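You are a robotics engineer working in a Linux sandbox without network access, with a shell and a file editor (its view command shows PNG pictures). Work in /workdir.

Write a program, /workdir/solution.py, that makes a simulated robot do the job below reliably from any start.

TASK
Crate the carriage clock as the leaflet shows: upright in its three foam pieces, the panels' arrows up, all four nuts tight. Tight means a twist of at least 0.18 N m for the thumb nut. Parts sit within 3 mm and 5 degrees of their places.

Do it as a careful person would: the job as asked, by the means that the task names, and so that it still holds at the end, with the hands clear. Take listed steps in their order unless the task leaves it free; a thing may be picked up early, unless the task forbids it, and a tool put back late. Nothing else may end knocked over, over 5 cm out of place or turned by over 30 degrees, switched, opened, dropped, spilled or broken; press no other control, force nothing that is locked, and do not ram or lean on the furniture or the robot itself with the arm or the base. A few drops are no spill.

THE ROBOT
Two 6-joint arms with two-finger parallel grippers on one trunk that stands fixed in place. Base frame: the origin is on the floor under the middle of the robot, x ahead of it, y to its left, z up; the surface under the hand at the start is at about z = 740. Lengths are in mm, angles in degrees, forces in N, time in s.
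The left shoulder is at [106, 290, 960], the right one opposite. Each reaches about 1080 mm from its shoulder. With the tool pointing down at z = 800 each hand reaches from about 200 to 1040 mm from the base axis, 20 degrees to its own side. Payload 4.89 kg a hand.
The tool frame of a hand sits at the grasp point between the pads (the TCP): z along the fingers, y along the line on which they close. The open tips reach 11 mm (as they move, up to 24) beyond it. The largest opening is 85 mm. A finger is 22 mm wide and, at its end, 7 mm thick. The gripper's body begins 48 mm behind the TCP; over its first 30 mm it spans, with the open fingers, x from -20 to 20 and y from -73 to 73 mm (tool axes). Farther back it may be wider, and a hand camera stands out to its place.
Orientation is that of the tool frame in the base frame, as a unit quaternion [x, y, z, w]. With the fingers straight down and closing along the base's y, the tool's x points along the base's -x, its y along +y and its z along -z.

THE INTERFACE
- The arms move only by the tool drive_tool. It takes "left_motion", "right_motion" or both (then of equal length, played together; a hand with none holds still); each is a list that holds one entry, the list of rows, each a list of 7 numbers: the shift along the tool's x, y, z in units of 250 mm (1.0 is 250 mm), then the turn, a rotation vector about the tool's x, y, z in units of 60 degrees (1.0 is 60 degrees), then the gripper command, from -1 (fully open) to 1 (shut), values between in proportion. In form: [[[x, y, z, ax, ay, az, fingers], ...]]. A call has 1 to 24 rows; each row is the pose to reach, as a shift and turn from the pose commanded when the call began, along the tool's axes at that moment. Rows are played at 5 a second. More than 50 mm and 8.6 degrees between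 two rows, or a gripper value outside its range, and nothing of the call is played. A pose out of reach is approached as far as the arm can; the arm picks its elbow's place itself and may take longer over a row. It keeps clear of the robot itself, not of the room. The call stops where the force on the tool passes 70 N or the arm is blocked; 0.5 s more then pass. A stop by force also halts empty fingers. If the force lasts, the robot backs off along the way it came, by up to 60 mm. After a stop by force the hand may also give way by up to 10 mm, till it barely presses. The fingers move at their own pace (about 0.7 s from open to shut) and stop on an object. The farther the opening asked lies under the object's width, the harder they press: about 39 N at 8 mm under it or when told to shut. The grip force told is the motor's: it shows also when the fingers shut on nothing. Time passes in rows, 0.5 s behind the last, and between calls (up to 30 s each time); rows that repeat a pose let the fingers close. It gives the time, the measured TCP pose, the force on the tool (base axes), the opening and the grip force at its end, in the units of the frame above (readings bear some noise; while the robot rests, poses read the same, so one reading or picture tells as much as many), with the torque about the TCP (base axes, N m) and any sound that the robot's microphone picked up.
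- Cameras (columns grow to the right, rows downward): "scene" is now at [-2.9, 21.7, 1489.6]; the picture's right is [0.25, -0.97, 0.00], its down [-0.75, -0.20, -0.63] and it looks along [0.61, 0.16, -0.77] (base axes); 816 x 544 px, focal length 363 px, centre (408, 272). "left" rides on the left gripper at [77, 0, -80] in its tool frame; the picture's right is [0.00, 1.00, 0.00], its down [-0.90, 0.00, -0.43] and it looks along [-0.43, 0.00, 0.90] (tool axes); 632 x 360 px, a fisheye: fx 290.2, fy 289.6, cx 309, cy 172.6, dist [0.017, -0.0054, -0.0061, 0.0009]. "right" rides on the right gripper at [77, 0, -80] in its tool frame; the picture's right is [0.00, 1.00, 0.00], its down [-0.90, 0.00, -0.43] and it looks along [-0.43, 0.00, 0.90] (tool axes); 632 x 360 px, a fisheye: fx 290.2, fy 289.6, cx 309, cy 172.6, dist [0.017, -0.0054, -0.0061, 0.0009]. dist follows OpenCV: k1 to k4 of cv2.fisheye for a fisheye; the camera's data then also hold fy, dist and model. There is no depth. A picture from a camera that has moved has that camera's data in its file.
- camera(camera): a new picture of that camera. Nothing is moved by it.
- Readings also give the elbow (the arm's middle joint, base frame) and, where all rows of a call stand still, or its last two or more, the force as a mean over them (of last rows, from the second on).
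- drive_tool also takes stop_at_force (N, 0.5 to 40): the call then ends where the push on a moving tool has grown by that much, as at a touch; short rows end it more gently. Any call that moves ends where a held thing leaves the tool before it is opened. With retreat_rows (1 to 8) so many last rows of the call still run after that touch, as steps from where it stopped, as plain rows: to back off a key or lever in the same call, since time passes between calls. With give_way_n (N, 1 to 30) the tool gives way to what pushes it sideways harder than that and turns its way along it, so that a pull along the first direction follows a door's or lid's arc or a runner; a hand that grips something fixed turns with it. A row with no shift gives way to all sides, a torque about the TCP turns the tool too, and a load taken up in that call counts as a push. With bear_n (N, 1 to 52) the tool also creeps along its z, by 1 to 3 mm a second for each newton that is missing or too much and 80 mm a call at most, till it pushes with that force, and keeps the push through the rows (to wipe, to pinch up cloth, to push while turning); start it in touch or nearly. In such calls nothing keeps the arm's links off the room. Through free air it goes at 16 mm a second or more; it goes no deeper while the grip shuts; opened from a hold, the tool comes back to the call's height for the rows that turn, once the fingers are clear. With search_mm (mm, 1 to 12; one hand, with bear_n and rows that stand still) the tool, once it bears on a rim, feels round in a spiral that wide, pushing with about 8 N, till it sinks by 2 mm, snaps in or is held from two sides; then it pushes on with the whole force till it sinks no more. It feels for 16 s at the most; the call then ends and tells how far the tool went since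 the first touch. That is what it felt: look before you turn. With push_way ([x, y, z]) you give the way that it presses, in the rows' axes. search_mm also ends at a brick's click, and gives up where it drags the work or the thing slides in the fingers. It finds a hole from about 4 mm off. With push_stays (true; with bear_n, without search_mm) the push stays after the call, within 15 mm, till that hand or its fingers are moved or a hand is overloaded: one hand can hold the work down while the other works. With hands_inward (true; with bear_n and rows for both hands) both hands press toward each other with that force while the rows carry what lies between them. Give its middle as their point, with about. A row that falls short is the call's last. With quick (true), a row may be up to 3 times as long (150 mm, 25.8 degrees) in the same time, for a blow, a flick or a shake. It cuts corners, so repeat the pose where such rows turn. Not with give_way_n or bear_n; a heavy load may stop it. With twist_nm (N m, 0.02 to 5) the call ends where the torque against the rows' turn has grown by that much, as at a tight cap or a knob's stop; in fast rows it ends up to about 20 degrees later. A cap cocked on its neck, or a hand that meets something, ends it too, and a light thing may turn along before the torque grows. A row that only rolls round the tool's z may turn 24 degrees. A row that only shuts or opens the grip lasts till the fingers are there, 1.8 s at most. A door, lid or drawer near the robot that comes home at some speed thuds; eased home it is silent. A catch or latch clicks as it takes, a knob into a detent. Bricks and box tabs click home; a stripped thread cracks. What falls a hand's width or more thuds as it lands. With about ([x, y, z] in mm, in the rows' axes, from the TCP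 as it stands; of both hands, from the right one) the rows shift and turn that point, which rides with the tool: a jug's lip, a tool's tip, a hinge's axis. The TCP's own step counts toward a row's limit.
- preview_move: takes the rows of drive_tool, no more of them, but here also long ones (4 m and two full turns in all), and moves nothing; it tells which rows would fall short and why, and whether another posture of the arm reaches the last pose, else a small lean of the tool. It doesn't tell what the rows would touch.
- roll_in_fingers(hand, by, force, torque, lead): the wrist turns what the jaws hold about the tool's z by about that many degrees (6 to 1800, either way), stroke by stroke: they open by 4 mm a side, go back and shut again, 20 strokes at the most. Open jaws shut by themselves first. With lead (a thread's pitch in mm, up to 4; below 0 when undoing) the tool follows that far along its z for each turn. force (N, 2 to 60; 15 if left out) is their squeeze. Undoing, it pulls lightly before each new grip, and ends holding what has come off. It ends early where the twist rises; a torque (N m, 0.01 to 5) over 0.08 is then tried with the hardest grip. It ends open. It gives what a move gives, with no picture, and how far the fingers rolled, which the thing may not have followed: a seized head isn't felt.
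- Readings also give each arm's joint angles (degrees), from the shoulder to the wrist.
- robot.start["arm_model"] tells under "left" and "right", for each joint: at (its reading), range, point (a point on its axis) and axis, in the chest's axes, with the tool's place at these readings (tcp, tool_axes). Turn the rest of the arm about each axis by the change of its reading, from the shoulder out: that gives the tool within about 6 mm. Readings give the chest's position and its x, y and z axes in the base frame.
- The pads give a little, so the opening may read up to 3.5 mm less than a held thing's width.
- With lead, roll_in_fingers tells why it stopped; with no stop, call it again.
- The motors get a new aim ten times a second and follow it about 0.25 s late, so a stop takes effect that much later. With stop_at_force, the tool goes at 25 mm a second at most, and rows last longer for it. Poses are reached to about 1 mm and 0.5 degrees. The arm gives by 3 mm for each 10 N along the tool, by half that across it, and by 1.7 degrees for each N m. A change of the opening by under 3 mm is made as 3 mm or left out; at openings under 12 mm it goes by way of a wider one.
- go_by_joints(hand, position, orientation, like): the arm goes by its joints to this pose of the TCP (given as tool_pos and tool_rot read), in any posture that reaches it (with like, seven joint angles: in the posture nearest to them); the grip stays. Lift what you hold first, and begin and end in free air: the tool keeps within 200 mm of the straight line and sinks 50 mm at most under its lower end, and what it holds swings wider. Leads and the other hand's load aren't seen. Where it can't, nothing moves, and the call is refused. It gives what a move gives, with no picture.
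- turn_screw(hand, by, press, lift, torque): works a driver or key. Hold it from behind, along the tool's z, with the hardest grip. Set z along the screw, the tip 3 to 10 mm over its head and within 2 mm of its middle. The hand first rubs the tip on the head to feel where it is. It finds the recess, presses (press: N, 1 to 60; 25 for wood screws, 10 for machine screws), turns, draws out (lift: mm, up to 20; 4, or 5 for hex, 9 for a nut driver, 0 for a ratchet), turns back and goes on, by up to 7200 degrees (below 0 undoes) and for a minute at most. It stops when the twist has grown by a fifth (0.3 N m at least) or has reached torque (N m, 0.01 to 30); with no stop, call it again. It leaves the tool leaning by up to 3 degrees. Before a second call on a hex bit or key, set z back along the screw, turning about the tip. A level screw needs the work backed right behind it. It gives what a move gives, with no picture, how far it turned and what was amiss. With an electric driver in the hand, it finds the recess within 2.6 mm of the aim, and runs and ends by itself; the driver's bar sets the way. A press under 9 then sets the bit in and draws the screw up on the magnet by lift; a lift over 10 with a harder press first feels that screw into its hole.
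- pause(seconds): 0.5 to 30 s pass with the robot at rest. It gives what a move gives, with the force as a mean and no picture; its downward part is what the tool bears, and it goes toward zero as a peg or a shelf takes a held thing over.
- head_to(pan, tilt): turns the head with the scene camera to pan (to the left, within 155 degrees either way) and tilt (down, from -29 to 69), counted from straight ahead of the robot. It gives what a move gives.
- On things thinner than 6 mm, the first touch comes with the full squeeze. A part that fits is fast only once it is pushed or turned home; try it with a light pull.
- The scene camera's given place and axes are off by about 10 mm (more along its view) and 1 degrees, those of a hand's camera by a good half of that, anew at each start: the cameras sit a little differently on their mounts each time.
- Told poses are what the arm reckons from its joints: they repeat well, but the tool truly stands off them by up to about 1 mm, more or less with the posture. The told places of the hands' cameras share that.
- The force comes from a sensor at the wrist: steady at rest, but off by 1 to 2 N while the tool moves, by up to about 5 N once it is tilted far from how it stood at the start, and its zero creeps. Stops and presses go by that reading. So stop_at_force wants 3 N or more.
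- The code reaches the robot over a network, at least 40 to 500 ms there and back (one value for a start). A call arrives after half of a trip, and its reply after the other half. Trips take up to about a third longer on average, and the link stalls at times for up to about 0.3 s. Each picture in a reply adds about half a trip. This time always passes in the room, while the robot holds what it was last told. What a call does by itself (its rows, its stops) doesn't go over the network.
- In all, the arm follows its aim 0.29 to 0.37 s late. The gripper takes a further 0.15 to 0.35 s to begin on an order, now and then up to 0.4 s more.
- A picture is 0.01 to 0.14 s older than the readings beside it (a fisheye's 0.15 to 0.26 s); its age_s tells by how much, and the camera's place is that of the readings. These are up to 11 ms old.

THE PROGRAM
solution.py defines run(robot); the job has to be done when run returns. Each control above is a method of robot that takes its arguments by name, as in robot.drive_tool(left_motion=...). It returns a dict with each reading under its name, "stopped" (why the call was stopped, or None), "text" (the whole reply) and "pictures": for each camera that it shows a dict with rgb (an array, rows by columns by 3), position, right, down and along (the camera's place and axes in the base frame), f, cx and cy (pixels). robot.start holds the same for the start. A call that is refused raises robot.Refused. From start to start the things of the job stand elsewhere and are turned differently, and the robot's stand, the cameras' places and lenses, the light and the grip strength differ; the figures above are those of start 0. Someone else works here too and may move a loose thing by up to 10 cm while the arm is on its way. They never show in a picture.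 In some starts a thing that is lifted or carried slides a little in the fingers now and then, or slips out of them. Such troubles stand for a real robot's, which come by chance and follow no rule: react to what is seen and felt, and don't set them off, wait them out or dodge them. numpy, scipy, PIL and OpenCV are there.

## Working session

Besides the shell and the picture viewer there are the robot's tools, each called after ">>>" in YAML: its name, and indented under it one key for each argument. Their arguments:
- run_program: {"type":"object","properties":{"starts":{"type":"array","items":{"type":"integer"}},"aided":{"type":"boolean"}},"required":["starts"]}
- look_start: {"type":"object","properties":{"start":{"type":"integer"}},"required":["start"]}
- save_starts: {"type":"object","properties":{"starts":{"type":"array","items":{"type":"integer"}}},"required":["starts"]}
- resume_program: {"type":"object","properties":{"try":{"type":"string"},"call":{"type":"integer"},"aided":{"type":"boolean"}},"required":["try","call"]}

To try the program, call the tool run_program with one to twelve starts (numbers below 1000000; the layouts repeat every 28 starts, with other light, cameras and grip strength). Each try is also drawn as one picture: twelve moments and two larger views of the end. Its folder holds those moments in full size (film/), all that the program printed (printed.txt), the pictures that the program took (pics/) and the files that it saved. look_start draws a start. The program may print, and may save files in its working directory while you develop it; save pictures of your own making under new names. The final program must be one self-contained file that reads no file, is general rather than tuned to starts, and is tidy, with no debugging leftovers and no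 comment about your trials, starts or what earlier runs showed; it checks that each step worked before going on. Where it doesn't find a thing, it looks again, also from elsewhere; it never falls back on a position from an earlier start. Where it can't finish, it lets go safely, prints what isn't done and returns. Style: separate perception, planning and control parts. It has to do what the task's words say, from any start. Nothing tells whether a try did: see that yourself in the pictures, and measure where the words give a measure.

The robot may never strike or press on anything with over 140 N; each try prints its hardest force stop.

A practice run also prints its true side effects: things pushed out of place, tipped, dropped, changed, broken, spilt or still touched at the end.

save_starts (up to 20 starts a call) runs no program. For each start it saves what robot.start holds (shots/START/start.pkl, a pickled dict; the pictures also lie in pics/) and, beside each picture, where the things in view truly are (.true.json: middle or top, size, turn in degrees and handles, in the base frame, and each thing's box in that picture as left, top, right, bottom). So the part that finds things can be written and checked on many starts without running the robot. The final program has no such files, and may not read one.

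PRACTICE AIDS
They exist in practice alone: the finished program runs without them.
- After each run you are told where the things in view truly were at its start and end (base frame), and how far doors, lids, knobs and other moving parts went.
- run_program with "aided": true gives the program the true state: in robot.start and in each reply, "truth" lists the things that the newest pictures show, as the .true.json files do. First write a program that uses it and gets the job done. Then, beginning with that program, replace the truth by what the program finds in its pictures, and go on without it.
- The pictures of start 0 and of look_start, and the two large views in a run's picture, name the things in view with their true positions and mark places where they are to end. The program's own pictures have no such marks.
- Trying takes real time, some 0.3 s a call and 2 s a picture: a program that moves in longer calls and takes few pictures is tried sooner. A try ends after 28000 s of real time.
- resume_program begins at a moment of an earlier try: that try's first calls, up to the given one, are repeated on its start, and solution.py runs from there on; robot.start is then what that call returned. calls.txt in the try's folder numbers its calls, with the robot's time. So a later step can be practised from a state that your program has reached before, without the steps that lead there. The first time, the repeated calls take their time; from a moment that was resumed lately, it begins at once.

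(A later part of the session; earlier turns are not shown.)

>>> run_program:
  starts: [56,57,59,61,65,69,70,58,60,63,64,66]

```text
start 56: the program ran to its end; ended at 2079 s after 564 calls; force stops 0; side effects: none; picture: runs/019_start56/film.png
truly, at the start (base frame, mm): crate base middle [577.0, 220.0, 826.0], turned -92.0 degrees; foam cradle middle [486.0, 395.0, 757.0], turned -82.0 degrees; foam collar middle [749.0, 567.0, 767.0], turned 26.0 degrees; foam pad middle [468.0, 590.0, 750.0], turned -173.0 degrees; carriage clock middle [607.0, 412.0, 778.0], turned 23.0 degrees; corner post middle [495.0, -123.0, 769.0], turned 8.0 degrees; side panel middle [424.0, -211.0, 800.0], turned -98.0 degrees; corner post middle [405.0, -45.0, 795.0], turned 71.0 degrees; side panel middle [463.0, -217.0, 800.0], turned -98.0 degrees; corner post middle [411.0, 76.0, 795.0], turned -179.0 degrees; side panel middle [505.0, -238.0, 800.0], turned -98.0 degrees; corner post middle [404.0, 125.0, 795.0], turned 47.0 degrees; side panel middle [543.0, -229.0, 800.0], turned -98.0 degrees; crate top middle [763.0, -153.0, 750.0], turned 86.0 degrees; clamp bar middle [589.0, -14.0, 746.0], turned -87.0 degrees; clamp bar middle [641.0, -5.0, 746.0], turned -90.0 degrees
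truly, at the end (base frame, mm): crate base middle [577.0, 218.0, 826.0], turned -95.0 degrees; corner post middle [503.0, 156.0, 821.0], turned 83.0 degrees; side panel middle [509.0, 223.0, 820.0], turned -95.0 degrees; side panel middle [571.0, 150.0, 820.0], turned 176.0 degrees; corner post middle [639.0, 145.0, 821.0], turned 85.0 degrees; corner post middle [515.0, 291.0, 821.0], turned -96.0 degrees; crate top middle [576.0, 218.0, 886.0], turned -95.0 degrees; clamp bar middle [644.0, 212.0, 888.0], turned -95.0 degrees; clamp bar middle [509.0, 223.0, 888.0], turned 85.0 degrees; thumb nut middle [503.0, 156.0, 901.0], turned 135.0 degrees; thumb nut middle [515.0, 292.0, 901.0], turned 67.0 degrees; thumb nut middle [639.0, 145.0, 901.0], turned 150.0 degrees; thumb nut middle [650.0, 280.0, 901.0], turned 155.0 degrees; label middle [534.0, -625.0, 815.0], turned -90.0 degrees; label feeder middle [571.0, -625.0, 777.0], turned -90.0 degrees; yellow lead middle [518.0, 735.0, 742.0]
cradle: the fingers did not get to the cradle
panel: the panel lies otherwise than planned
The clock is crated.

start 57: the program ran to its end; ended at 2047 s after 541 calls; force stops 0; side effects: none; picture: runs/019_start57/film.png
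truly, at the start (base frame, mm): crate base middle [575.0, 96.0, 826.0], turned -90.0 degrees; foam cradle middle [466.0, 321.0, 757.0], turned -6.0 degrees; foam collar middle [722.0, 471.0, 767.0], turned -30.0 degrees; foam pad middle [480.0, 488.0, 750.0], turned -106.0 degrees; carriage clock middle [621.0, 296.0, 778.0], turned -7.0 degrees; corner post middle [438.0, -110.0, 803.0], turned -83.0 degrees; side panel middle [425.0, -299.0, 800.0], turned -89.0 degrees; corner post middle [447.0, -177.0, 803.0], turned 7.0 degrees; side panel middle [465.0, -298.0, 800.0], turned -89.0 degrees; corner post middle [526.0, -147.0, 803.0], turned -9.0 degrees; side panel middle [505.0, -297.0, 800.0], turned -89.0 degrees; corner post middle [510.0, -30.0, 776.0], turned 1.0 degrees; side panel middle [545.0, -296.0, 800.0], turned -89.0 degrees; crate top middle [697.0, -282.0, 750.0], turned -86.0 degrees; clamp bar middle [580.0, -90.0, 746.0], turned -90.0 degrees; clamp bar middle [638.0, -90.0, 746.0], turned -90.0 degrees
truly, at the end (base frame, mm): crate base middle [573.0, 97.0, 826.0], turned -92.0 degrees; corner post middle [639.0, 27.0, 821.0], turned 85.0 degrees; side panel middle [571.0, 30.0, 820.0], turned -2.0 degrees; corner post middle [502.0, 32.0, 821.0], turned -2.0 degrees; corner post middle [507.0, 167.0, 821.0], turned -92.0 degrees; side panel middle [505.0, 100.0, 820.0], turned 88.0 degrees; crate top middle [573.0, 97.0, 886.0], turned -92.0 degrees; clamp bar middle [506.0, 98.0, 888.0], turned -92.0 degrees; clamp bar middle [641.0, 95.0, 888.0], turned -92.0 degrees; thumb nut middle [643.0, 163.0, 901.0], turned 134.0 degrees; thumb nut middle [507.0, 167.0, 901.0], turned 109.0 degrees; thumb nut middle [502.0, 32.0, 901.0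], turned -28.0 degrees; thumb nut middle [638.0, 27.0, 901.0], turned -45.0 degrees; label middle [534.0, -725.0, 815.0], turned -90.0 degrees; label feeder middle [571.0, -725.0, 777.0], turned -90.0 degrees; white lead middle [519.0, 740.0, 742.0]
pad: the fingers did not get to the pad
bar: the bar left the fingers
The clock is crated.

start 59: the program ran to its end; ended at 1965 s after 747 calls; force stops 0; side effects: none; picture: runs/019_start59/film.png
truly, at the start (base frame, mm): crate base middle [675.0, 145.0, 826.0], turned -90.0 degrees; foam cradle middle [579.0, 382.0, 757.0], turned -5.0 degrees; foam collar middle [752.0, 526.0, 767.0], turned 3.0 degrees; foam pad middle [590.0, 572.0, 750.0], turned -90.0 degrees; carriage clock middle [702.0, 397.0, 778.0], turned 95.0 degrees; corner post middle [523.0, 84.0, 755.0], turned -167.0 degrees; side panel middle [554.0, -246.0, 800.0], turned -108.0 degrees; corner post middle [494.0, -165.0, 755.0], turned 166.0 degrees; side panel middle [588.0, -258.0, 800.0], turned -108.0 degrees; corner post middle [594.0, -80.0, 803.0], turned 22.0 degrees; side panel middle [626.0, -270.0, 800.0], turned -108.0 degrees; corner post middle [597.0, -5.0, 803.0], turned -169.0 degrees; side panel middle [664.0, -283.0, 800.0], turned -108.0 degrees; crate top middle [863.0, -238.0, 750.0], turned 1.0 degrees; clamp bar middle [672.0, -67.0, 746.0], turned -88.0 degrees; clamp bar middle [750.0, -42.0, 746.0], turned -93.0 degrees
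truly, at the end (base frame, mm): crate base middle [671.0, 147.0, 826.0], turned -88.0 degrees; foam cradle middle [671.0, 147.0, 783.0], turned 2.0 degrees; foam collar middle [671.0, 146.0, 827.0], turned -88.0 degrees; foam pad middle [590.0, 572.0, 750.0], turned -90.0 degrees; carriage clock middle [671.0, 146.0, 816.0], turned -88.0 degrees; corner post middle [606.0, 77.0, 821.0], turned 2.0 degrees; side panel middle [594.0, -256.0, 799.0], turned -110.0 degrees; corner post middle [600.0, 212.0, 821.0], turned 179.0 degrees; side panel middle [740.0, 148.0, 820.0], turned -89.0 degrees; corner post middle [742.0, 81.0, 821.0], turned 93.0 degrees; side panel middle [635.0, -274.0, 800.0], turned -110.0 degrees; corner post middle [737.0, 217.0, 821.0], turned -180.0 degrees; side panel middle [668.0, -288.0, 800.0], turned -110.0 degrees; crate top middle [863.0, -238.0, 750.0], turned 1.0 degrees; clamp bar middle [672.0, -67.0, 746.0], turned -88.0 degrees; clamp bar middle [750.0, -42.0, 746.0], turned -93.0 degrees
panel: the panel did not go in
panel: the panel did not go in
Stopped: the panel could not be put in.
Not done: panel, panel, panel, pad, top, bar, bar, nut, nut, nut, nut

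start 61: the program ran to its end; ended at 1814 s after 456 calls; force stops 0; side effects: none; picture: runs/019_start61/film.png
truly, at the start (base frame, mm): crate base middle [575.0, 195.0, 826.0], turned -90.0 degrees; foam cradle middle [509.0, 374.0, 757.0], turned 107.0 degrees; foam collar middle [730.0, 551.0, 767.0], turned -88.0 degrees; foam pad middle [538.0, 553.0, 750.0], turned 7.0 degrees; carriage clock middle [634.0, 370.0, 778.0], turned 168.0 degrees; corner post middle [441.0, 13.0, 803.0], turned -96.0 degrees; side panel middle [433.0, -194.0, 800.0], turned -92.0 degrees; corner post middle [475.0, 72.0, 795.0], turned -39.0 degrees; side panel middle [473.0, -195.0, 800.0], turned -92.0 degrees; corner post middle [634.0, -189.0, 795.0], turned 123.0 degrees; side panel middle [513.0, -197.0, 800.0], turned -92.0 degrees; corner post middle [518.0, -19.0, 803.0], turned -88.0 degrees; side panel middle [553.0, -198.0, 800.0], turned -92.0 degrees; crate top middle [773.0, -147.0, 750.0], turned -102.0 degrees; clamp bar middle [591.0, -14.0, 746.0], turned -87.0 degrees; clamp bar middle [638.0, 10.0, 746.0], turned -90.0 degrees
truly, at the end (base frame, mm): crate base middle [572.0, 194.0, 826.0], turned -89.0 degrees; corner post middle [504.0, 125.0, 821.0], turned 0.0 degrees; corner post middle [640.0, 127.0, 821.0], turned 90.0 degrees; side panel middle [573.0, 125.0, 820.0], turned -179.0 degrees; corner post middle [503.0, 261.0, 821.0], turned -90.0 degrees; side panel middle [504.0, 194.0, 820.0], turned 90.0 degrees; crate top middle [573.0, 194.0, 886.0], turned -89.0 degrees; clamp bar middle [640.0, 194.0, 888.0], turned -90.0 degrees; clamp bar middle [504.0, 192.0, 888.0], turned 91.0 degrees; thumb nut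 middle [639.0, 263.0, 901.0], turned -30.0 degrees; thumb nut middle [505.0, 125.0, 901.0], turned 24.0 degrees; thumb nut middle [641.0, 127.0, 901.0], turned -3.0 degrees; thumb nut middle [503.0, 261.0, 901.0], turned -91.0 degrees; label middle [534.0, -625.0, 815.0], turned -90.0 degrees; yellow lead middle [519.0, 734.0, 742.0]; label feeder middle [571.0, -625.0, 777.0], turned -90.0 degrees
The clock is crated.

start 65: the program ran to its end; ended at 1924 s after 473 calls; force stops 0; side effects: none; picture: runs/019_start65/film.png
truly, at the start (base frame, mm): crate base middle [575.0, 95.0, 826.0], turned -90.0 degrees; foam cradle middle [499.0, 300.0, 757.0], turned -168.0 degrees; foam collar middle [772.0, 497.0, 767.0], turned 70.0 degrees; foam pad middle [495.0, 519.0, 750.0], turned 176.0 degrees; carriage clock middle [633.0, 288.0, 778.0], turned 122.0 degrees; corner post middle [639.0, -220.0, 795.0], turned -9.0 degrees; side panel middle [449.0, -319.0, 800.0], turned -86.0 degrees; corner post middle [404.0, -51.0, 795.0], turned 153.0 degrees; side panel middle [489.0, -316.0, 800.0], turned -86.0 degrees; corner post middle [503.0, -121.0, 803.0], turned -50.0 degrees; side panel middle [529.0, -313.0, 800.0], turned -86.0 degrees; corner post middle [500.0, -30.0, 795.0], turned 106.0 degrees; side panel middle [569.0, -310.0, 800.0], turned -86.0 degrees; crate top middle [761.0, -280.0, 750.0], turned -3.0 degrees; clamp bar middle [591.0, -93.0, 746.0], turned -88.0 degrees; clamp bar middle [638.0, -90.0, 746.0], turned -90.0 degrees
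truly, at the end (base frame, mm): crate base middle [567.0, 95.0, 826.0], turned -92.0 degrees; corner post middle [497.0, 28.0, 821.0], turned -1.0 degrees; corner post middle [633.0, 24.0, 821.0], turned 88.0 degrees; side panel middle [566.0, 26.0, 820.0], turned -1.0 degrees; corner post middle [500.0, 165.0, 821.0], turned -92.0 degrees; side panel middle [498.0, 97.0, 820.0], turned -91.0 degrees; crate top middle [566.0, 94.0, 886.0], turned -92.0 degrees; clamp bar middle [635.0, 93.0, 888.0], turned -92.0 degrees; clamp bar middle [500.0, 96.0, 888.0], turned 89.0 degrees; thumb nut middle [634.0, 25.0, 901.0], turned -105.0 degrees; thumb nut middle [501.0, 165.0, 901.0], turned 180.0 degrees; thumb nut middle [637.0, 161.0, 901.0], turned -92.0 degrees; thumb nut middle [498.0, 29.0, 901.0], turned 42.0 degrees; label middle [534.0, -725.0, 815.0], turned -90.0 degrees; label feeder middle [571.0, -725.0, 777.0], turned -90.0 degrees; white lead middle [519.0, 740.0, 742.0]
bar: the fingers did not get to the bar
The clock is crated.

start 69: the program ran to its end; ended at 1942 s after 471 calls; force stops 0; side effects: none; picture: runs/019_start69/film.png
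truly, at the start (base frame, mm): crate base middle [675.0, 145.0, 826.0], turned -90.0 degrees; foam cradle middle [568.0, 329.0, 757.0], turned 112.0 degrees; foam collar middle [863.0, 481.0, 767.0], turned 162.0 degrees; foam pad middle [594.0, 527.0, 750.0], turned -6.0 degrees; carriage clock middle [713.0, 336.0, 778.0], turned 122.0 degrees; corner post middle [557.0, -33.0, 803.0], turned -90.0 degrees; side panel middle [547.0, -226.0, 800.0], turned -93.0 degrees; corner post middle [720.0, -180.0, 795.0], turned -103.0 degrees; side panel middle [587.0, -228.0, 800.0], turned -93.0 degrees; corner post middle [625.0, -102.0, 803.0], turned 90.0 degrees; side panel middle [627.0, -230.0, 800.0], turned -93.0 degrees; corner post middle [625.0, -34.0, 803.0], turned 180.0 degrees; side panel middle [667.0, -231.0, 800.0], turned -93.0 degrees; crate top middle [870.0, -200.0, 750.0], turned -165.0 degrees; clamp bar middle [692.0, -49.0, 746.0], turned -86.0 degrees; clamp bar middle [738.0, -40.0, 746.0], turned -90.0 degrees
truly, at the end (base frame, mm): crate base middle [673.0, 145.0, 826.0], turned -89.0 degrees; corner post middle [604.0, 212.0, 821.0], turned -89.0 degrees; side panel middle [605.0, 145.0, 820.0], turned 91.0 degrees; corner post middle [607.0, 76.0, 821.0], turned 0.0 degrees; corner post middle [743.0, 78.0, 821.0], turned 92.0 degrees; side panel middle [675.0, 76.0, 820.0], turned -179.0 degrees; crate top middle [673.0, 146.0, 886.0], turned -89.0 degrees; clamp bar middle [606.0, 145.0, 888.0], turned -89.0 degrees; clamp bar middle [741.0, 146.0, 888.0], turned 91.0 degrees; thumb nut middle [740.0, 214.0, 901.0], turned -167.0 degrees; thumb nut middle [606.0, 76.0, 901.0], turned 121.0 degrees; thumb nut middle [604.0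, 212.0, 901.0], turned 6.0 degrees; thumb nut middle [742.0, 78.0, 901.0], turned 112.0 degrees; label middle [634.0, -675.0, 815.0], turned -90.0 degrees; yellow lead middle [619.0, 684.0, 742.0]; label feeder middle [671.0, -675.0, 777.0], turned -90.0 degrees
cradle: the fingers did not close on the cradle
The clock is crated.

start 70: the program ran to its end; ended at 2169 s after 569 calls; force stops 0; side effects: none; picture: runs/019_start70/film.png
truly, at the start (base frame, mm): crate base middle [725.0, 95.0, 826.0], turned -90.0 degrees; foam cradle middle [640.0, 300.0, 757.0], turned -90.0 degrees; foam collar middle [792.0, 466.0, 767.0], turned -6.0 degrees; foam pad middle [630.0, 481.0, 750.0], turned -85.0 degrees; carriage clock middle [913.0, 432.0, 778.0], turned -1.0 degrees; corner post middle [555.0, -59.0, 795.0], turned -176.0 degrees; side panel middle [592.0, -311.0, 800.0], turned -98.0 degrees; corner post middle [785.0, -284.0, 795.0], turned -86.0 degrees; side panel middle [628.0, -322.0, 800.0], turned -98.0 degrees; corner post middle [667.0, -226.0, 769.0], turned 82.0 degrees; side panel middle [671.0, -323.0, 800.0], turned -98.0 degrees; corner post middle [610.0, 18.0, 763.0], turned -12.0 degrees; side panel middle [711.0, -327.0, 800.0], turned -98.0 degrees; crate top middle [915.0, -239.0, 750.0], turned -172.0 degrees; clamp bar middle [733.0, -95.0, 746.0], turned -85.0 degrees; clamp bar middle [788.0, -90.0, 746.0], turned -90.0 degrees
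truly, at the end (base frame, mm): crate base middle [724.0, 93.0, 826.0], turned -92.0 degrees; corner post middle [791.0, 22.0, 821.0], turned 89.0 degrees; corner post middle [654.0, 26.0, 821.0], turned 85.0 degrees; side panel middle [723.0, 24.0, 820.0], turned 179.0 degrees; corner post middle [658.0, 162.0, 821.0], turned -91.0 degrees; side panel middle [657.0, 94.0, 820.0], turned 88.0 degrees; crate top middle [725.0, 92.0, 886.0], turned -92.0 degrees; clamp bar middle [793.0, 89.0, 888.0], turned -92.0 degrees; clamp bar middle [657.0, 95.0, 888.0], turned 88.0 degrees; thumb nut middle [790.0, 23.0, 901.0], turned 11.0 degrees; thumb nut middle [654.0, 27.0, 901.0], turned 85.0 degrees; thumb nut middle [794.0, 159.0, 901.0], turned -34.0 degrees; thumb nut middle [658.0, 163.0, 901.0], turned 100.0 degrees; label middle [684.0, -725.0, 815.0], turned -90.0 degrees; white lead middle [669.0, 740.0, 742.0]; yellow lead middle [669.0, 634.0, 742.0]
cradle: the fingers did not get to the cradle
The clock is crated.

start 58: the program ran to its end; ended at 2108 s after 872 calls; force stops 0; side effects: none; picture: runs/019_start58/film.png
truly, at the start (base frame, mm): crate base middle [575.0, 45.0, 826.0], turned -90.0 degrees; foam cradle middle [483.0, 257.0, 757.0], turned -92.0 degrees; foam collar middle [678.0, 453.0, 767.0], turned -111.0 degrees; foam pad middle [489.0, 438.0, 750.0], turned -100.0 degrees; carriage clock middle [744.0, 303.0, 778.0], turned -23.0 degrees; corner post middle [399.0, -145.0, 795.0], turned 175.0 degrees; side panel middle [433.0, -336.0, 800.0], turned -95.0 degrees; corner post middle [441.0, -194.0, 803.0], turned 0.0 degrees; side panel middle [473.0, -340.0, 800.0], turned -95.0 degrees; corner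 post middle [602.0, -194.0, 767.0], turned -89.0 degrees; side panel middle [513.0, -343.0, 800.0], turned -95.0 degrees; corner post middle [529.0, -73.0, 795.0], turned -176.0 degrees; side panel middle [553.0, -346.0, 800.0], turned -95.0 degrees; crate top middle [706.0, -324.0, 750.0], turned -89.0 degrees; clamp bar middle [580.0, -140.0, 746.0], turned -90.0 degrees; clamp bar middle [638.0, -140.0, 746.0], turned -90.0 degrees
truly, at the end (base frame, mm): crate base middle [574.0, 47.0, 826.0], turned -91.0 degrees; foam cradle middle [573.0, 47.0, 783.0], turned -91.0 degrees; foam collar middle [573.0, 47.0, 827.0], turned 179.0 degrees; foam pad middle [489.0, 438.0, 750.0], turned -100.0 degrees; carriage clock middle [573.0, 47.0, 816.0], turned -91.0 degrees; corner post middle [507.0, 117.0, 821.0], turned -91.0 degrees; side panel middle [642.0, 46.0, 820.0], turned 89.0 degrees; corner post middle [640.0, -24.0, 821.0], turned 89.0 degrees; side panel middle [574.0, 114.0, 820.0], turned 179.0 degrees; corner post middle [504.0, -21.0, 821.0], turned -93.0 degrees; side panel middle [573.0, -23.0, 820.0], turned 179.0 degrees; corner post middle [643.0, 114.0, 821.0], turned -180.0 degrees; side panel middle [555.0, -364.0, 800.0], turned -94.0 degrees; crate top middle [706.0, -324.0, 750.0], turned -89.0 degrees; clamp bar middle [580.0, -140.0, 746.0], turned -90.0 degrees; clamp bar middle [638.0, -140.0, 746.0], turned -90.0 degrees
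clock: the clock lies otherwise than planned
clock: the clock is not where it was
Stopped: the panel could not be put in.
Not done: panel, pad, top, bar, bar, nut, nut, nut, nut

start 60: the program ran to its end; ended at 2009 s after 514 calls; force stops 0; side effects: none; picture: runs/019_start60/film.png
truly, at the start (base frame, mm): crate base middle [572.0, 204.0, 826.0], turned -89.0 degrees; foam cradle middle [478.0, 389.0, 757.0], turned -93.0 degrees; foam collar middle [696.0, 547.0, 767.0], turned 18.0 degrees; foam pad middle [528.0, 582.0, 750.0], turned 175.0 degrees; carriage clock middle [633.0, 395.0, 778.0], turned 22.0 degrees; corner post middle [450.0, 75.0, 795.0], turned 174.0 degrees; side panel middle [444.0, -221.0, 800.0], turned -96.0 degrees; corner post middle [398.0, -162.0, 755.0], turned -7.0 degrees; side panel middle [484.0, -225.0, 800.0], turned -96.0 degrees; corner post middle [536.0, -138.0, 788.0], turned 159.0 degrees; side panel middle [523.0, -229.0, 800.0], turned -96.0 degrees; corner post middle [508.0, 76.0, 795.0], turned -27.0 degrees; side panel middle [567.0, -237.0, 800.0], turned -96.0 degrees; crate top middle [773.0, -120.0, 750.0], turned -89.0 degrees; clamp bar middle [588.0, -13.0, 746.0], turned -83.0 degrees; clamp bar middle [643.0, 15.0, 746.0], turned -92.0 degrees
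truly, at the end (base frame, mm): crate base middle [567.0, 203.0, 826.0], turned -90.0 degrees; corner post middle [500.0, 271.0, 821.0], turned -3.0 degrees; corner post middle [498.0, 134.0, 821.0], turned 0.0 degrees; side panel middle [499.0, 202.0, 820.0], turned 90.0 degrees; corner post middle [635.0, 134.0, 821.0], turned 92.0 degrees; side panel middle [566.0, 134.0, 820.0], turned 180.0 degrees; crate top middle [569.0, 202.0, 886.0], turned -91.0 degrees; clamp bar middle [636.0, 201.0, 888.0], turned -91.0 degrees; clamp bar middle [501.0, 203.0, 888.0], turned 89.0 degrees; thumb nut middle [499.0, 135.0, 901.0], turned -43.0 degrees; thumb nut middle [500.0, 271.0, 901.0], turned -163.0 degrees; thumb nut middle [635.0, 134.0, 901.0], turned -146.0 degrees; thumb nut middle [636.0, 270.0, 901.0], turned -108.0 degrees; label middle [534.0, -625.0, 815.0], turned -90.0 degrees; label feeder middle [571.0, -625.0, 777.0], turned -90.0 degrees; yellow lead middle [519.0, 734.0, 742.0]
panel: the panel lies otherwise than planned
panel: the panel lies otherwise than planned
The clock is crated.

start 63: the program ran to its end; ended at 1958 s after 770 calls; force stops 0; side effects: none; picture: runs/019_start63/film.png
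truly, at the start (base frame, mm): crate base middle [678.0, 5.0, 826.0], turned -92.0 degrees; foam cradle middle [614.0, 199.0, 757.0], turned -97.0 degrees; foam collar middle [795.0, 408.0, 767.0], turned -9.0 degrees; foam pad middle [598.0, 403.0, 750.0], turned 90.0 degrees; carriage clock middle [785.0, 259.0, 778.0], turned -86.0 degrees; corner post middle [539.0, -80.0, 755.0], turned 150.0 degrees; side panel middle [513.0, -368.0, 800.0], turned -90.0 degrees; corner post middle [532.0, -225.0, 803.0], turned 88.0 degrees; side panel middle [553.0, -368.0, 800.0], turned -90.0 degrees; corner post middle [596.0, -189.0, 803.0], turned 131.0 degrees; side panel middle [593.0, -368.0, 800.0], turned -90.0 degrees; corner post middle [635.0, -119.0, 795.0], turned -81.0 degrees; side panel middle [633.0, -367.0, 800.0], turned -90.0 degrees; crate top middle [812.0, -380.0, 750.0], turned -84.0 degrees; clamp bar middle [680.0, -190.0, 746.0], turned -90.0 degrees; clamp bar middle [734.0, -187.0, 746.0], turned -82.0 degrees
truly, at the end (base frame, mm): crate base middle [671.0, 0.0, 826.0], turned -96.0 degrees; foam cradle middle [670.0, 0.0, 783.0], turned -96.0 degrees; foam collar middle [671.0, 0.0, 827.0], turned 84.0 degrees; foam pad middle [598.0, 403.0, 750.0], turned 90.0 degrees; carriage clock middle [671.0, 0.0, 816.0], turned -96.0 degrees; corner post middle [595.0, -59.0, 821.0], turned 176.0 degrees; side panel middle [739.0, -7.0, 820.0], turned 84.0 degrees; corner post middle [732.0, -76.0, 821.0], turned 88.0 degrees; side panel middle [678.0, 66.0, 820.0], turned -6.0 degrees; corner post middle [746.0, 60.0, 821.0], turned 176.0 degrees; side panel middle [594.0, -362.0, 800.0], turned -90.0 degrees; corner post middle [611.0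, 75.0, 821.0], turned -98.0 degrees; side panel middle [634.0, -369.0, 800.0], turned -90.0 degrees; crate top middle [812.0, -380.0, 750.0], turned -84.0 degrees; clamp bar middle [680.0, -190.0, 746.0], turned -90.0 degrees; clamp bar middle [734.0, -187.0, 746.0], turned -82.0 degrees
panel: the panel did not go in
panel: the panel did not go in
Stopped: the panel could not be put in.
Not done: panel, panel, pad, top, bar, bar, nut, nut, nut, nut

start 64: the program ran to its end; ended at 1907 s after 727 calls; force stops 0; side effects: none; picture: runs/019_start64/film.png
truly, at the start (base frame, mm): crate base middle [567.0, 6.0, 826.0], turned -87.0 degrees; foam cradle middle [498.0, 221.0, 757.0], turned 122.0 degrees; foam collar middle [673.0, 319.0, 767.0], turned -176.0 degrees; foam pad middle [500.0, 410.0, 750.0], turned 79.0 degrees; carriage clock middle [691.0, 430.0, 778.0], turned 81.0 degrees; corner post middle [619.0, -142.0, 764.0], turned 112.0 degrees; side panel middle [438.0, -387.0, 800.0], turned -109.0 degrees; corner post middle [399.0, -275.0, 795.0], turned -177.0 degrees; side panel middle [476.0, -400.0, 800.0], turned -109.0 degrees; corner post middle [466.0, -262.0, 803.0], turned -94.0 degrees; side panel middle [513.0, -412.0, 800.0], turned -109.0 degrees; corner post middle [586.0, -324.0, 755.0], turned 46.0 degrees; side panel middle [551.0, -425.0, 800.0], turned -109.0 degrees; crate top middle [773.0, -361.0, 750.0], turned -104.0 degrees; clamp bar middle [592.0, -185.0, 746.0], turned -86.0 degrees; clamp bar middle [639.0, -241.0, 746.0], turned -90.0 degrees
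truly, at the end (base frame, mm): crate base middle [569.0, 4.0, 826.0], turned -86.0 degrees; foam cradle middle [569.0, 4.0, 783.0], turned 94.0 degrees; foam collar middle [568.0, 4.0, 827.0], turned 95.0 degrees; foam pad middle [500.0, 410.0, 750.0], turned 79.0 degrees; carriage clock middle [569.0, 5.0, 816.0], turned -85.0 degrees; corner post middle [505.0, -69.0, 821.0], turned -176.0 degrees; side panel middle [636.0, 9.0, 820.0], turned 94.0 degrees; corner post middle [632.0, 76.0, 821.0], turned -176.0 degrees; side panel middle [564.0, 72.0, 820.0], turned -176.0 degrees; corner post middle [642.0, -59.0, 821.0], turned 94.0 degrees; side panel middle [515.0, -415.0, 800.0], turned -108.0 degrees; corner post middle [496.0, 67.0, 821.0], turned 3.0 degrees; side panel middle [552.0, -417.0, 800.0], turned -108.0 degrees; crate top middle [773.0, -361.0, 750.0], turned -104.0 degrees; clamp bar middle [592.0, -185.0, 746.0], turned -86.0 degrees; clamp bar middle [639.0, -241.0, 746.0], turned -90.0 degrees
panel: the panel did not go in
panel: the panel did not go in
Stopped: the panel could not be put in.
Not done: panel, panel, pad, top, bar, bar, nut, nut, nut, nut

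start 66: the program ran to its end; ended at 2239 s after 897 calls; force stops 0; side effects: none; picture: runs/019_start66/film.png
truly, at the start (base frame, mm): crate base middle [525.0, 146.0, 826.0], turned -90.0 degrees; foam cradle middle [460.0, 337.0, 757.0], turned -89.0 degrees; foam collar middle [728.0, 520.0, 767.0], turned -148.0 degrees; foam pad middle [518.0, 535.0, 750.0], turned -111.0 degrees; carriage clock middle [576.0, 341.0, 778.0], turned -85.0 degrees; corner post middle [388.0, 57.0, 755.0], turned 146.0 degrees; side panel middle [382.0, -241.0, 800.0], turned -92.0 degrees; corner post middle [350.0, -96.0, 795.0], turned -89.0 degrees; side panel middle [422.0, -243.0, 800.0], turned -92.0 degrees; corner post middle [464.0, -118.0, 803.0], turned 91.0 degrees; side panel middle [462.0, -244.0, 800.0], turned -92.0 degrees; corner post middle [437.0, 22.0, 770.0], turned -174.0 degrees; side panel middle [502.0, -246.0, 800.0], turned -92.0 degrees; crate top middle [687.0, -229.0, 750.0], turned -88.0 degrees; clamp bar middle [534.0, -49.0, 746.0], turned -92.0 degrees; clamp bar middle [588.0, -40.0, 746.0], turned -90.0 degrees
truly, at the end (base frame, mm): crate base middle [524.0, 145.0, 826.0], turned -91.0 degrees; foam cradle middle [523.0, 145.0, 783.0], turned -90.0 degrees; foam collar middle [523.0, 145.0, 827.0], turned 90.0 degrees; foam pad middle [518.0, 535.0, 750.0], turned -111.0 degrees; carriage clock middle [522.0, 145.0, 816.0], turned -90.0 degrees; corner post middle [455.0, 77.0, 821.0], turned 90.0 degrees; side panel middle [523.0, 77.0, 820.0], turned 180.0 degrees; corner post middle [592.0, 213.0, 821.0], turned -180.0 degrees; side panel middle [425.0, -242.0, 800.0], turned -94.0 degrees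; corner post middle [591.0, 77.0, 821.0], turned 90.0 degrees; side panel middle [592.0, 145.0, 820.0], turned -91.0 degrees; corner post middle [457.0, 214.0, 821.0], turned 91.0 degrees; side panel middle [525.0, 213.0, 820.0], turned 179.0 degrees; crate top middle [687.0, -229.0, 750.0], turned -88.0 degrees; clamp bar middle [534.0, -49.0, 746.0], turned -92.0 degrees; clamp bar middle [588.0, -40.0, 746.0], turned -90.0 degrees
panel: the panel did not go in
panel: the panel did not go in
Stopped: the panel could not be put in.
Not done: panel, pad, top, bar, bar, nut, nut, nut, nut
```

```bash
cd /workdir; W=210 dev/lg 019 66 "===== 10" | sed 's/ c\[[^]]*\]//' | head -130
```

```text
===== 10 panel call 306 t 774.5 real 1489
== plan panel right slot [ 421 -242  800] tilt 0 lean 0 heading 88 open 22 22 cost 9.1
   #307 drive r  15 t 780.2 [423.2 -243.7 956.3] F[0.3 1.3 -0.4] w 22.0 0.1   e[1.1 -0.6 0.9] a0.2
  view 107 r
  track panel [0.75] [ 0.01 -0.19 -0.15  0.01  0.02 -0.45]
   #309 drive r saf=4.0 2 t 783.6 [421.7 -243.0 902.5] F[-0.1 0.0 -0.5] w 22.0 0.1   e[-0.3 -0.0 0.2] a0.1
  view 108 r
  track panel [0.69 0.68 0.35] [ 0.18 -0.03 -0.05 -0.02  0.03  0.8 ]
   #311 drive r saf=4.0 9 t 787.5 [421.9 -242.9 859.6] F[0.2 -0.4 -0.1] w 22.0 0.1   e[0.1 -0.2 -0.6] a0.2
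  short [ 0.23 -0.15  0.6  -0.14  0.04  0.15]
   #312 drive r  2 t 789.4 [421.6 -241.9 859.8] F[-0.3 0.1 0.1] w 6.0 32.2   e[-0.3 1.0 0.2] a0.0
   #313 drive r saf=4.0 4 t 795.0 [421.0 -241.9 979.3] F[0.1 0.3 -0.7] w 6.0 32.6   e[-0.6 0.0 0.3] a0.0
  view 109 r
  load panel [0.62 0.62 0.63 0.63] [ 0.9  -0.29 -0.42  0.11 -0.02 -0.05]
   #315 drive r  17 t 799.7 [454.8 145.6 1047.6] F[0.1 -0.1 -0.4] w 6.0 32.2   e[0.0 0.7 0.3] a0.3
  view 110 r
  load panel [0.72 0.7  0.7  0.7 ] [-0.1   0.01  0.   -0.    0.   -0.  ]
  crate [0.81] 1171 [-0.38 -0.   -0.24 -0.01  0.04 -0.41]
  off 0.45 [ -0.07  -0.07 -47.34]
   #317 drive r saf=5 3 t 803.1 [454.9 145.5 1000.7] F[0.7 0.5 -0.9] w 6.0 32.6   e[0.2 -0.0 0.4] a0.4
  view 111 r
  load panel [0.73 0.71 0.71 0.72] [-0.03 -0.01 -0.    0.    0.   -0.  ]
  crate [0.8] 1176 [-0.02  0.02 -0.77 -0.08  0.02  0.01]
  off 0.42 [ 0.    0.06 -0.9 ]
   #319 drive r saf=4.0 5 t 805.7 [454.4 135.2 998.7] F[0.2 -0.4 -0.8] w 6.0 32.0   e[-0.6 -0.1 0.4] a0.4
   #320 drive r saf=3.5 20 t 810.5 [454.4 134.9 989.5] F[0.6 0.7 -0.2] w 6.0 32.5   e[-0.5 -0.4 0.2] a0.4
  peck 0.21
   #321 drive r saf=7 3 t 811.9 [454.5 137.1 986.9] F[0.0 0.0 0.0] w 6.0 32.8   e[-0.5 -0.3 -0.7] a0.2
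   #322 drive r saf=3.5 14 t 815.0 [454.7 137.3 985.3] F[0.0 -0.3 0.7] w 6.0 32.6 r11 (right hand): TOUCH  
   #323 drive r saf=3.5 7 t 816.6 [454.7 137.4 985.3] F[0.0 -0.1 0.6] w 6.0 32.9 r4 (right hand): TOUCH  
  peck 4.69
   #324 drive r saf=3.5 13 t 819.3 [454.7 137.3 985.6] F[0.4 -0.2 0.2] w 6.0 32.5 r10 (right hand): TOUCH  
  peck 4.99
   #325 drive r saf=3.5 13 t 822.1 [454.7 137.1 985.0] F[0.0 0.2 0.7] w 6.0 32.3 r10 (right hand): TOUCH  
  peck 4.4
   #326 drive r saf=3.5 12 t 824.7 [454.7 136.6 985.3] F[-0.2 0.1 0.5] w 6.0 32.5 r9 (right hand): TOUCH  
  peck 4.69
   #327 drive r saf=3.5 12 t 827.4 [454.5 136.5 985.1] F[0.1 -0.1 0.7] w 6.0 32.5 r10 (right hand): TOUCH  
  peck 4.49
   #328 drive r saf=3.5 12 t 830.1 [455.9 136.7 985.2] F[0.4 0.1 0.6] w 6.0 32.6 r10 (right hand): TOUCH  
  peck 4.6
   #329 drive r saf=3.5 12 t 832.7 [453.7 136.6 985.3] F[0.2 -0.2 0.4] w 6.0 32.2 r10 (right hand): TOUCH  
  peck 4.69
   #330 drive r saf=3.5 12 t 835.4 [456.3 136.0 985.0] F[-0.2 0.4 -0.3] w 6.0 32.8 r10 (right hand): TOUCH  
  peck 4.4
   #331 drive r saf=9 4 t 838.7 [456.1 136.7 1046.5] F[0.2 0.4 -1.4] w 6.0 32.5   e[-0.2 0.7 -0.3] a0.5
   #332 drive r  5 t 840.6 [453.9 145.7 1046.9] F[0.7 0.2 -0.8] w 6.0 32.8   e[-1.0 0.1 0.1] a0.4
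  view 112 r
  load panel [0.69 0.69 0.69 0.69] [ 0.09  0.01  0.   -0.   -0.   -0.  ]
  crate [0.8] 1203 [ 0.03 -0.19 -0.8   0.   -0.09 -0.19]
  off 1.37 [  0.64   0.41 -47.22]
   #334 drive r saf=5 3 t 844.0 [454.0 146.2 999.9] F[0.4 0.4 -0.5] w 6.0 32.8   e[-0.5 0.1 0.2] a0.6
  view 113 r
  load panel [0.71 0.69 0.69 0.69] [-0.05 -0.01 -0.    0.   -0.   -0.  ]
  crate [0.8] 1182 [ 0.09  0.35 -1.02  0.   -0.02  0.13]
  off 1.52 [ 0.88 -0.56 -0.43]
   #336 drive r saf=4.0 5 t 846.5 [454.7 135.7 997.9] F[0.4 0.6 -0.2] w 6.0 32.3   e[-0.1 0.2 -0.1] a0.4
   #337 drive r saf=3.5 19 t 851.2 [454.8 135.9 988.9] F[0.8 0.3 -0.7] w 6.0 32.6   e[0.0 0.4 -0.1] a0.6
  peck -0.07
   #338 drive r saf=7 3 t 852.6 [455.0 137.3 987.4] F[0.2 0.1 -0.5] w 6.0 32.8   e[0.2 -0.2 0.1] a0.3
   #339 drive r saf=3.5 16 t 856.0 [455.0 137.4 985.2] F[1.1 -0.2 0.6] w 6.0 32.5 r13 (right hand): TOUCH  
   #340 drive r saf=3.5 8 t 857.6 [455.0 137.4 985.1] F[0.8 -0.2 0.5] w 6.0 32.6 r4 (right hand): TOUCH  
  peck 4.82
   #341 drive r saf=3.5 13 t 860.4 [454.3 137.3 985.3] F[0.8 -0.2 0.1] w 6.0 33.0 r10 (right hand): TOUCH  
  peck 5.02
   #342 drive r saf=3.5 13 t 863.1 [455.2 137.3 985.4] F[-0.2 -0.2 0.9] w 6.0 32.4 r10 (right hand): TOUCH  
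  peck 5.12
   #343 drive r saf=3.5 13 t 865.8 [455.3 137.2 985.2] F[0.2 -0.3 0.3] w 6.0 32.4 r10 (right hand): TOUCH  
  peck 4.92
   #344 drive r saf=3.5 13 t 868.6 [453.5 136.9 985.0] F[0.3 -0.8 -0.1] w 6.0 32.8 r10 (right hand): TOUCH  
  peck 4.72
   #345 drive r saf=3.5 13 t 871.4 [455.5 136.3 984.8] F[0.2 -0.4 0.5] w 6.0 32.4 r10 (right hand): TOUCH  
  peck 4.52
   #346 drive r saf=3.5 13 t 874.0 [453.2 136.8 985.3] F[0.5 0.3 0.1] w 6.0 32.4 r10 (right hand): TOUCH  
  peck 5.02
   #347 drive r saf=3.5 13 t 876.6 [457.1 136.6 985.2] F[-0.1 -0.7 0.3] w 6.0 32.5 r9 (right hand): TOUCH  
  peck 4.92
   #348 drive r saf=9 4 t 879.9 [456.0 136.9 1046.5] F[0.6 0.2 -1.1] w 6.0 32.5   e[-1.1 0.3 0.0] a0.0
SETBACK insert the panel did not go in
PRINT panel: the panel did not go in
   #349 drive r  18 t 884.4 [422.6 -240.8 917.9] F[0.0 0.3 -0.7] w 6.0 32.3   e[1.3 0.3 -1.5] a0.5
   #350 drive r saf=4.0 13 t 889.0 [421.3 -241.8 859.8] F[-0.2 0.5 0.0] w 6.0 32.3 r13 (right hand): TOUCH  
   #351 drive r  2 t 890.6 [421.3 -241.8 859.8] F[-0.1 0.6 -0.1] w 14.0 0.1   e[0.0 0.0 0.0] a0.0
   #352 drive r  11 t 893.7 [421.4 -241.6 919.7] F[0.2 -0.1 -1.4] w 14.0 0.1   e[0.1 0.2 -0.1] a0.0
   #353 drive r  19 t 898.4 [524.0 144.1 1010.7] F[-0.2 -0.1 -0.1] w 14.0 0.1   e[0.8 -0.1 0.7] a0.3
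  view 114 r
   #355 drive r  15 t 902.6 [514.8 194.2 1000.1] F[0.5 -0.6 -0.6] w 14.0 0.0   e[0.3 0.8 0.1] a0.1
  view 115 r
   #357 drive r  9 t 905.6 [454.3 201.1 1019.8] F[0.2 0.1 -0.6] w 14.0 0.1   e[0.1 -1.0 -0.2] a0.6
  view 116 r
   #359 drive r  9 t 908.7 [483.0 144.3 969.7] F[0.7 -0.1 -0.2] w 14.0 0.1   e[-0.2 0.1 -0.3] a0.3
  view 117 r
   #361 drive r  9 t 911.7 [454.4 86.4 1020.5] F[0.4 0.6 -0.6] w 14.0 0.1   e[0.2 0.0 0.5] a0.2
  view 118 r
   #363 drive r  9 t 914.7 [514.8 94.8 999.8] F[0.0 0.2 -0.6] w 14.0 0.1   e[0.3 -0.2 -0.2] a0.6
  view 119 r
  crate [0.75] 7512 [ 0.12 -0.21 -0.67 -0.03 -0.09  0.19]
FOUND lacking {} low []
== plan panel right slot [ 421 -242  800] tilt 1 lean 0 heading 88 open 22 22 cost 9.12
   #365 drive r  11 t 924.9 [421.0 -242.0 955.0] F[0.5 0.1 0.1] w 22.0 0.0   e[-1.5 -0.0 -0.8] a0.5
  view 120 r
  track panel [0.73] [-0.53  0.04  0.01 -0.08  0.24 -0.47]
   #367 drive r saf=4.0 2 t 928.2 [421.6 -241.4 903.1] F[0.3 0.4 -0.6] w 22.0 0.1   e[-0.1 0.7 0.3] a0.5
  view 121 r
  track panel [0.65 0.58 0.33] [-0.02 -0.03 -0.03 -0.09  0.    0.04]
   #369 drive r saf=4.0 9 t 932.1 [422.1 -242.1 860.1] F[0.5 0.6 -0.2] w 22.0 0.0   e[0.9 0.3 -0.7] a0.5
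  short [-0.39 -0.86  0.7   0.21 -0.03  0.43]
   #370 drive r  2 t 934.0 [422.0 -242.1 860.2] F[0.2 0.4 0.1] w 6.0 32.7   e[-0.1 0.0 0.1] a0.0
   #371 drive r saf=4.0 4 t 939.6 [421.8 -242.2 979.4] F[0.2 0.5 -0.8] w 6.0 32.2   e[-0.2 -0.1 0.1] a0.0
  view 122 r
  load panel [0.59 0.6  0.59 0.6 ] [-0.11 -0.27 -0.2   0.12 -0.06 -0.07]
   #373 drive r  17 t 944.3 [454.2 144.4 1048.5] F[0.1 -0.1 -0.6] w 6.0 32.6   e[-0.5 -0.8 1.5] a0.3
  view 123 r
  load panel [0.68 0.69 0.69 0.69] [-0.17  0.04  0.22 -0.05 -0.17 -0.09]
  crate [0.81] 1221 [ 0.08 -0.01 -1.13 -0.01 -0.11 -0.21]
  off 1.66 [  0.55   0.83 -48.78]
   #375 drive r saf=5 3 t 947.8 [455.3 145.7 1000.4] F[0.7 -0.4 -0.9] w 6.0 32.7   e[0.6 0.5 0.7] a0.4
  view 124 r
  load panel [0.72 0.72 0.72 0.72] [ 0.02 -0.01  0.   -0.   -0.   -0.  ]
  crate [0.81] 1215 [-0.    0.21 -1.5  -0.03 -0.06  0.16]
  off 1.23 [-0.32 -0.77 -1.04]
   #377 drive r saf=4.0 5 t 950.3 [454.6 134.8 997.5] F[-0.1 0.2 -0.7] w 6.0 32.2   e[-0.3 -0.0 -0.3] a0.5
   #378 drive r saf=3.5 18 t 954.7 [454.6 135.0 988.6] F[-0.3 0.4 -0.9] w 6.0 32.5   e[-0.3 0.2 -0.2] a0.5
  peck -0.22
   #379 drive r saf=7 3 t 956.1 [454.4 136.2 986.1] F[0.1 0.0 -0.7] w 6.0 32.5   e[-0.5 -0.7 -1.0] a0.3
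   #380 drive r saf=3.5 14 t 958.7 [454.6 136.2 985.8] F[-0.4 -0.7 0.0] w 6.0 32.7 r9 (right hand): TOUCH  
   #381 drive r saf=3.5 9 t 960.3 [454.4 136.7 985.8] F[0.4 -1.1 0.5] w 6.0 32.9 r4 (right hand): TOUCH  
  peck 5.65
   #382 drive r saf=3.5 14 t 963.0 [455.1 137.0 985.7] F[0.5 -0.7 0.2] w 6.0 31.8 r10 (right hand): TOUCH  
  peck 5.55
```

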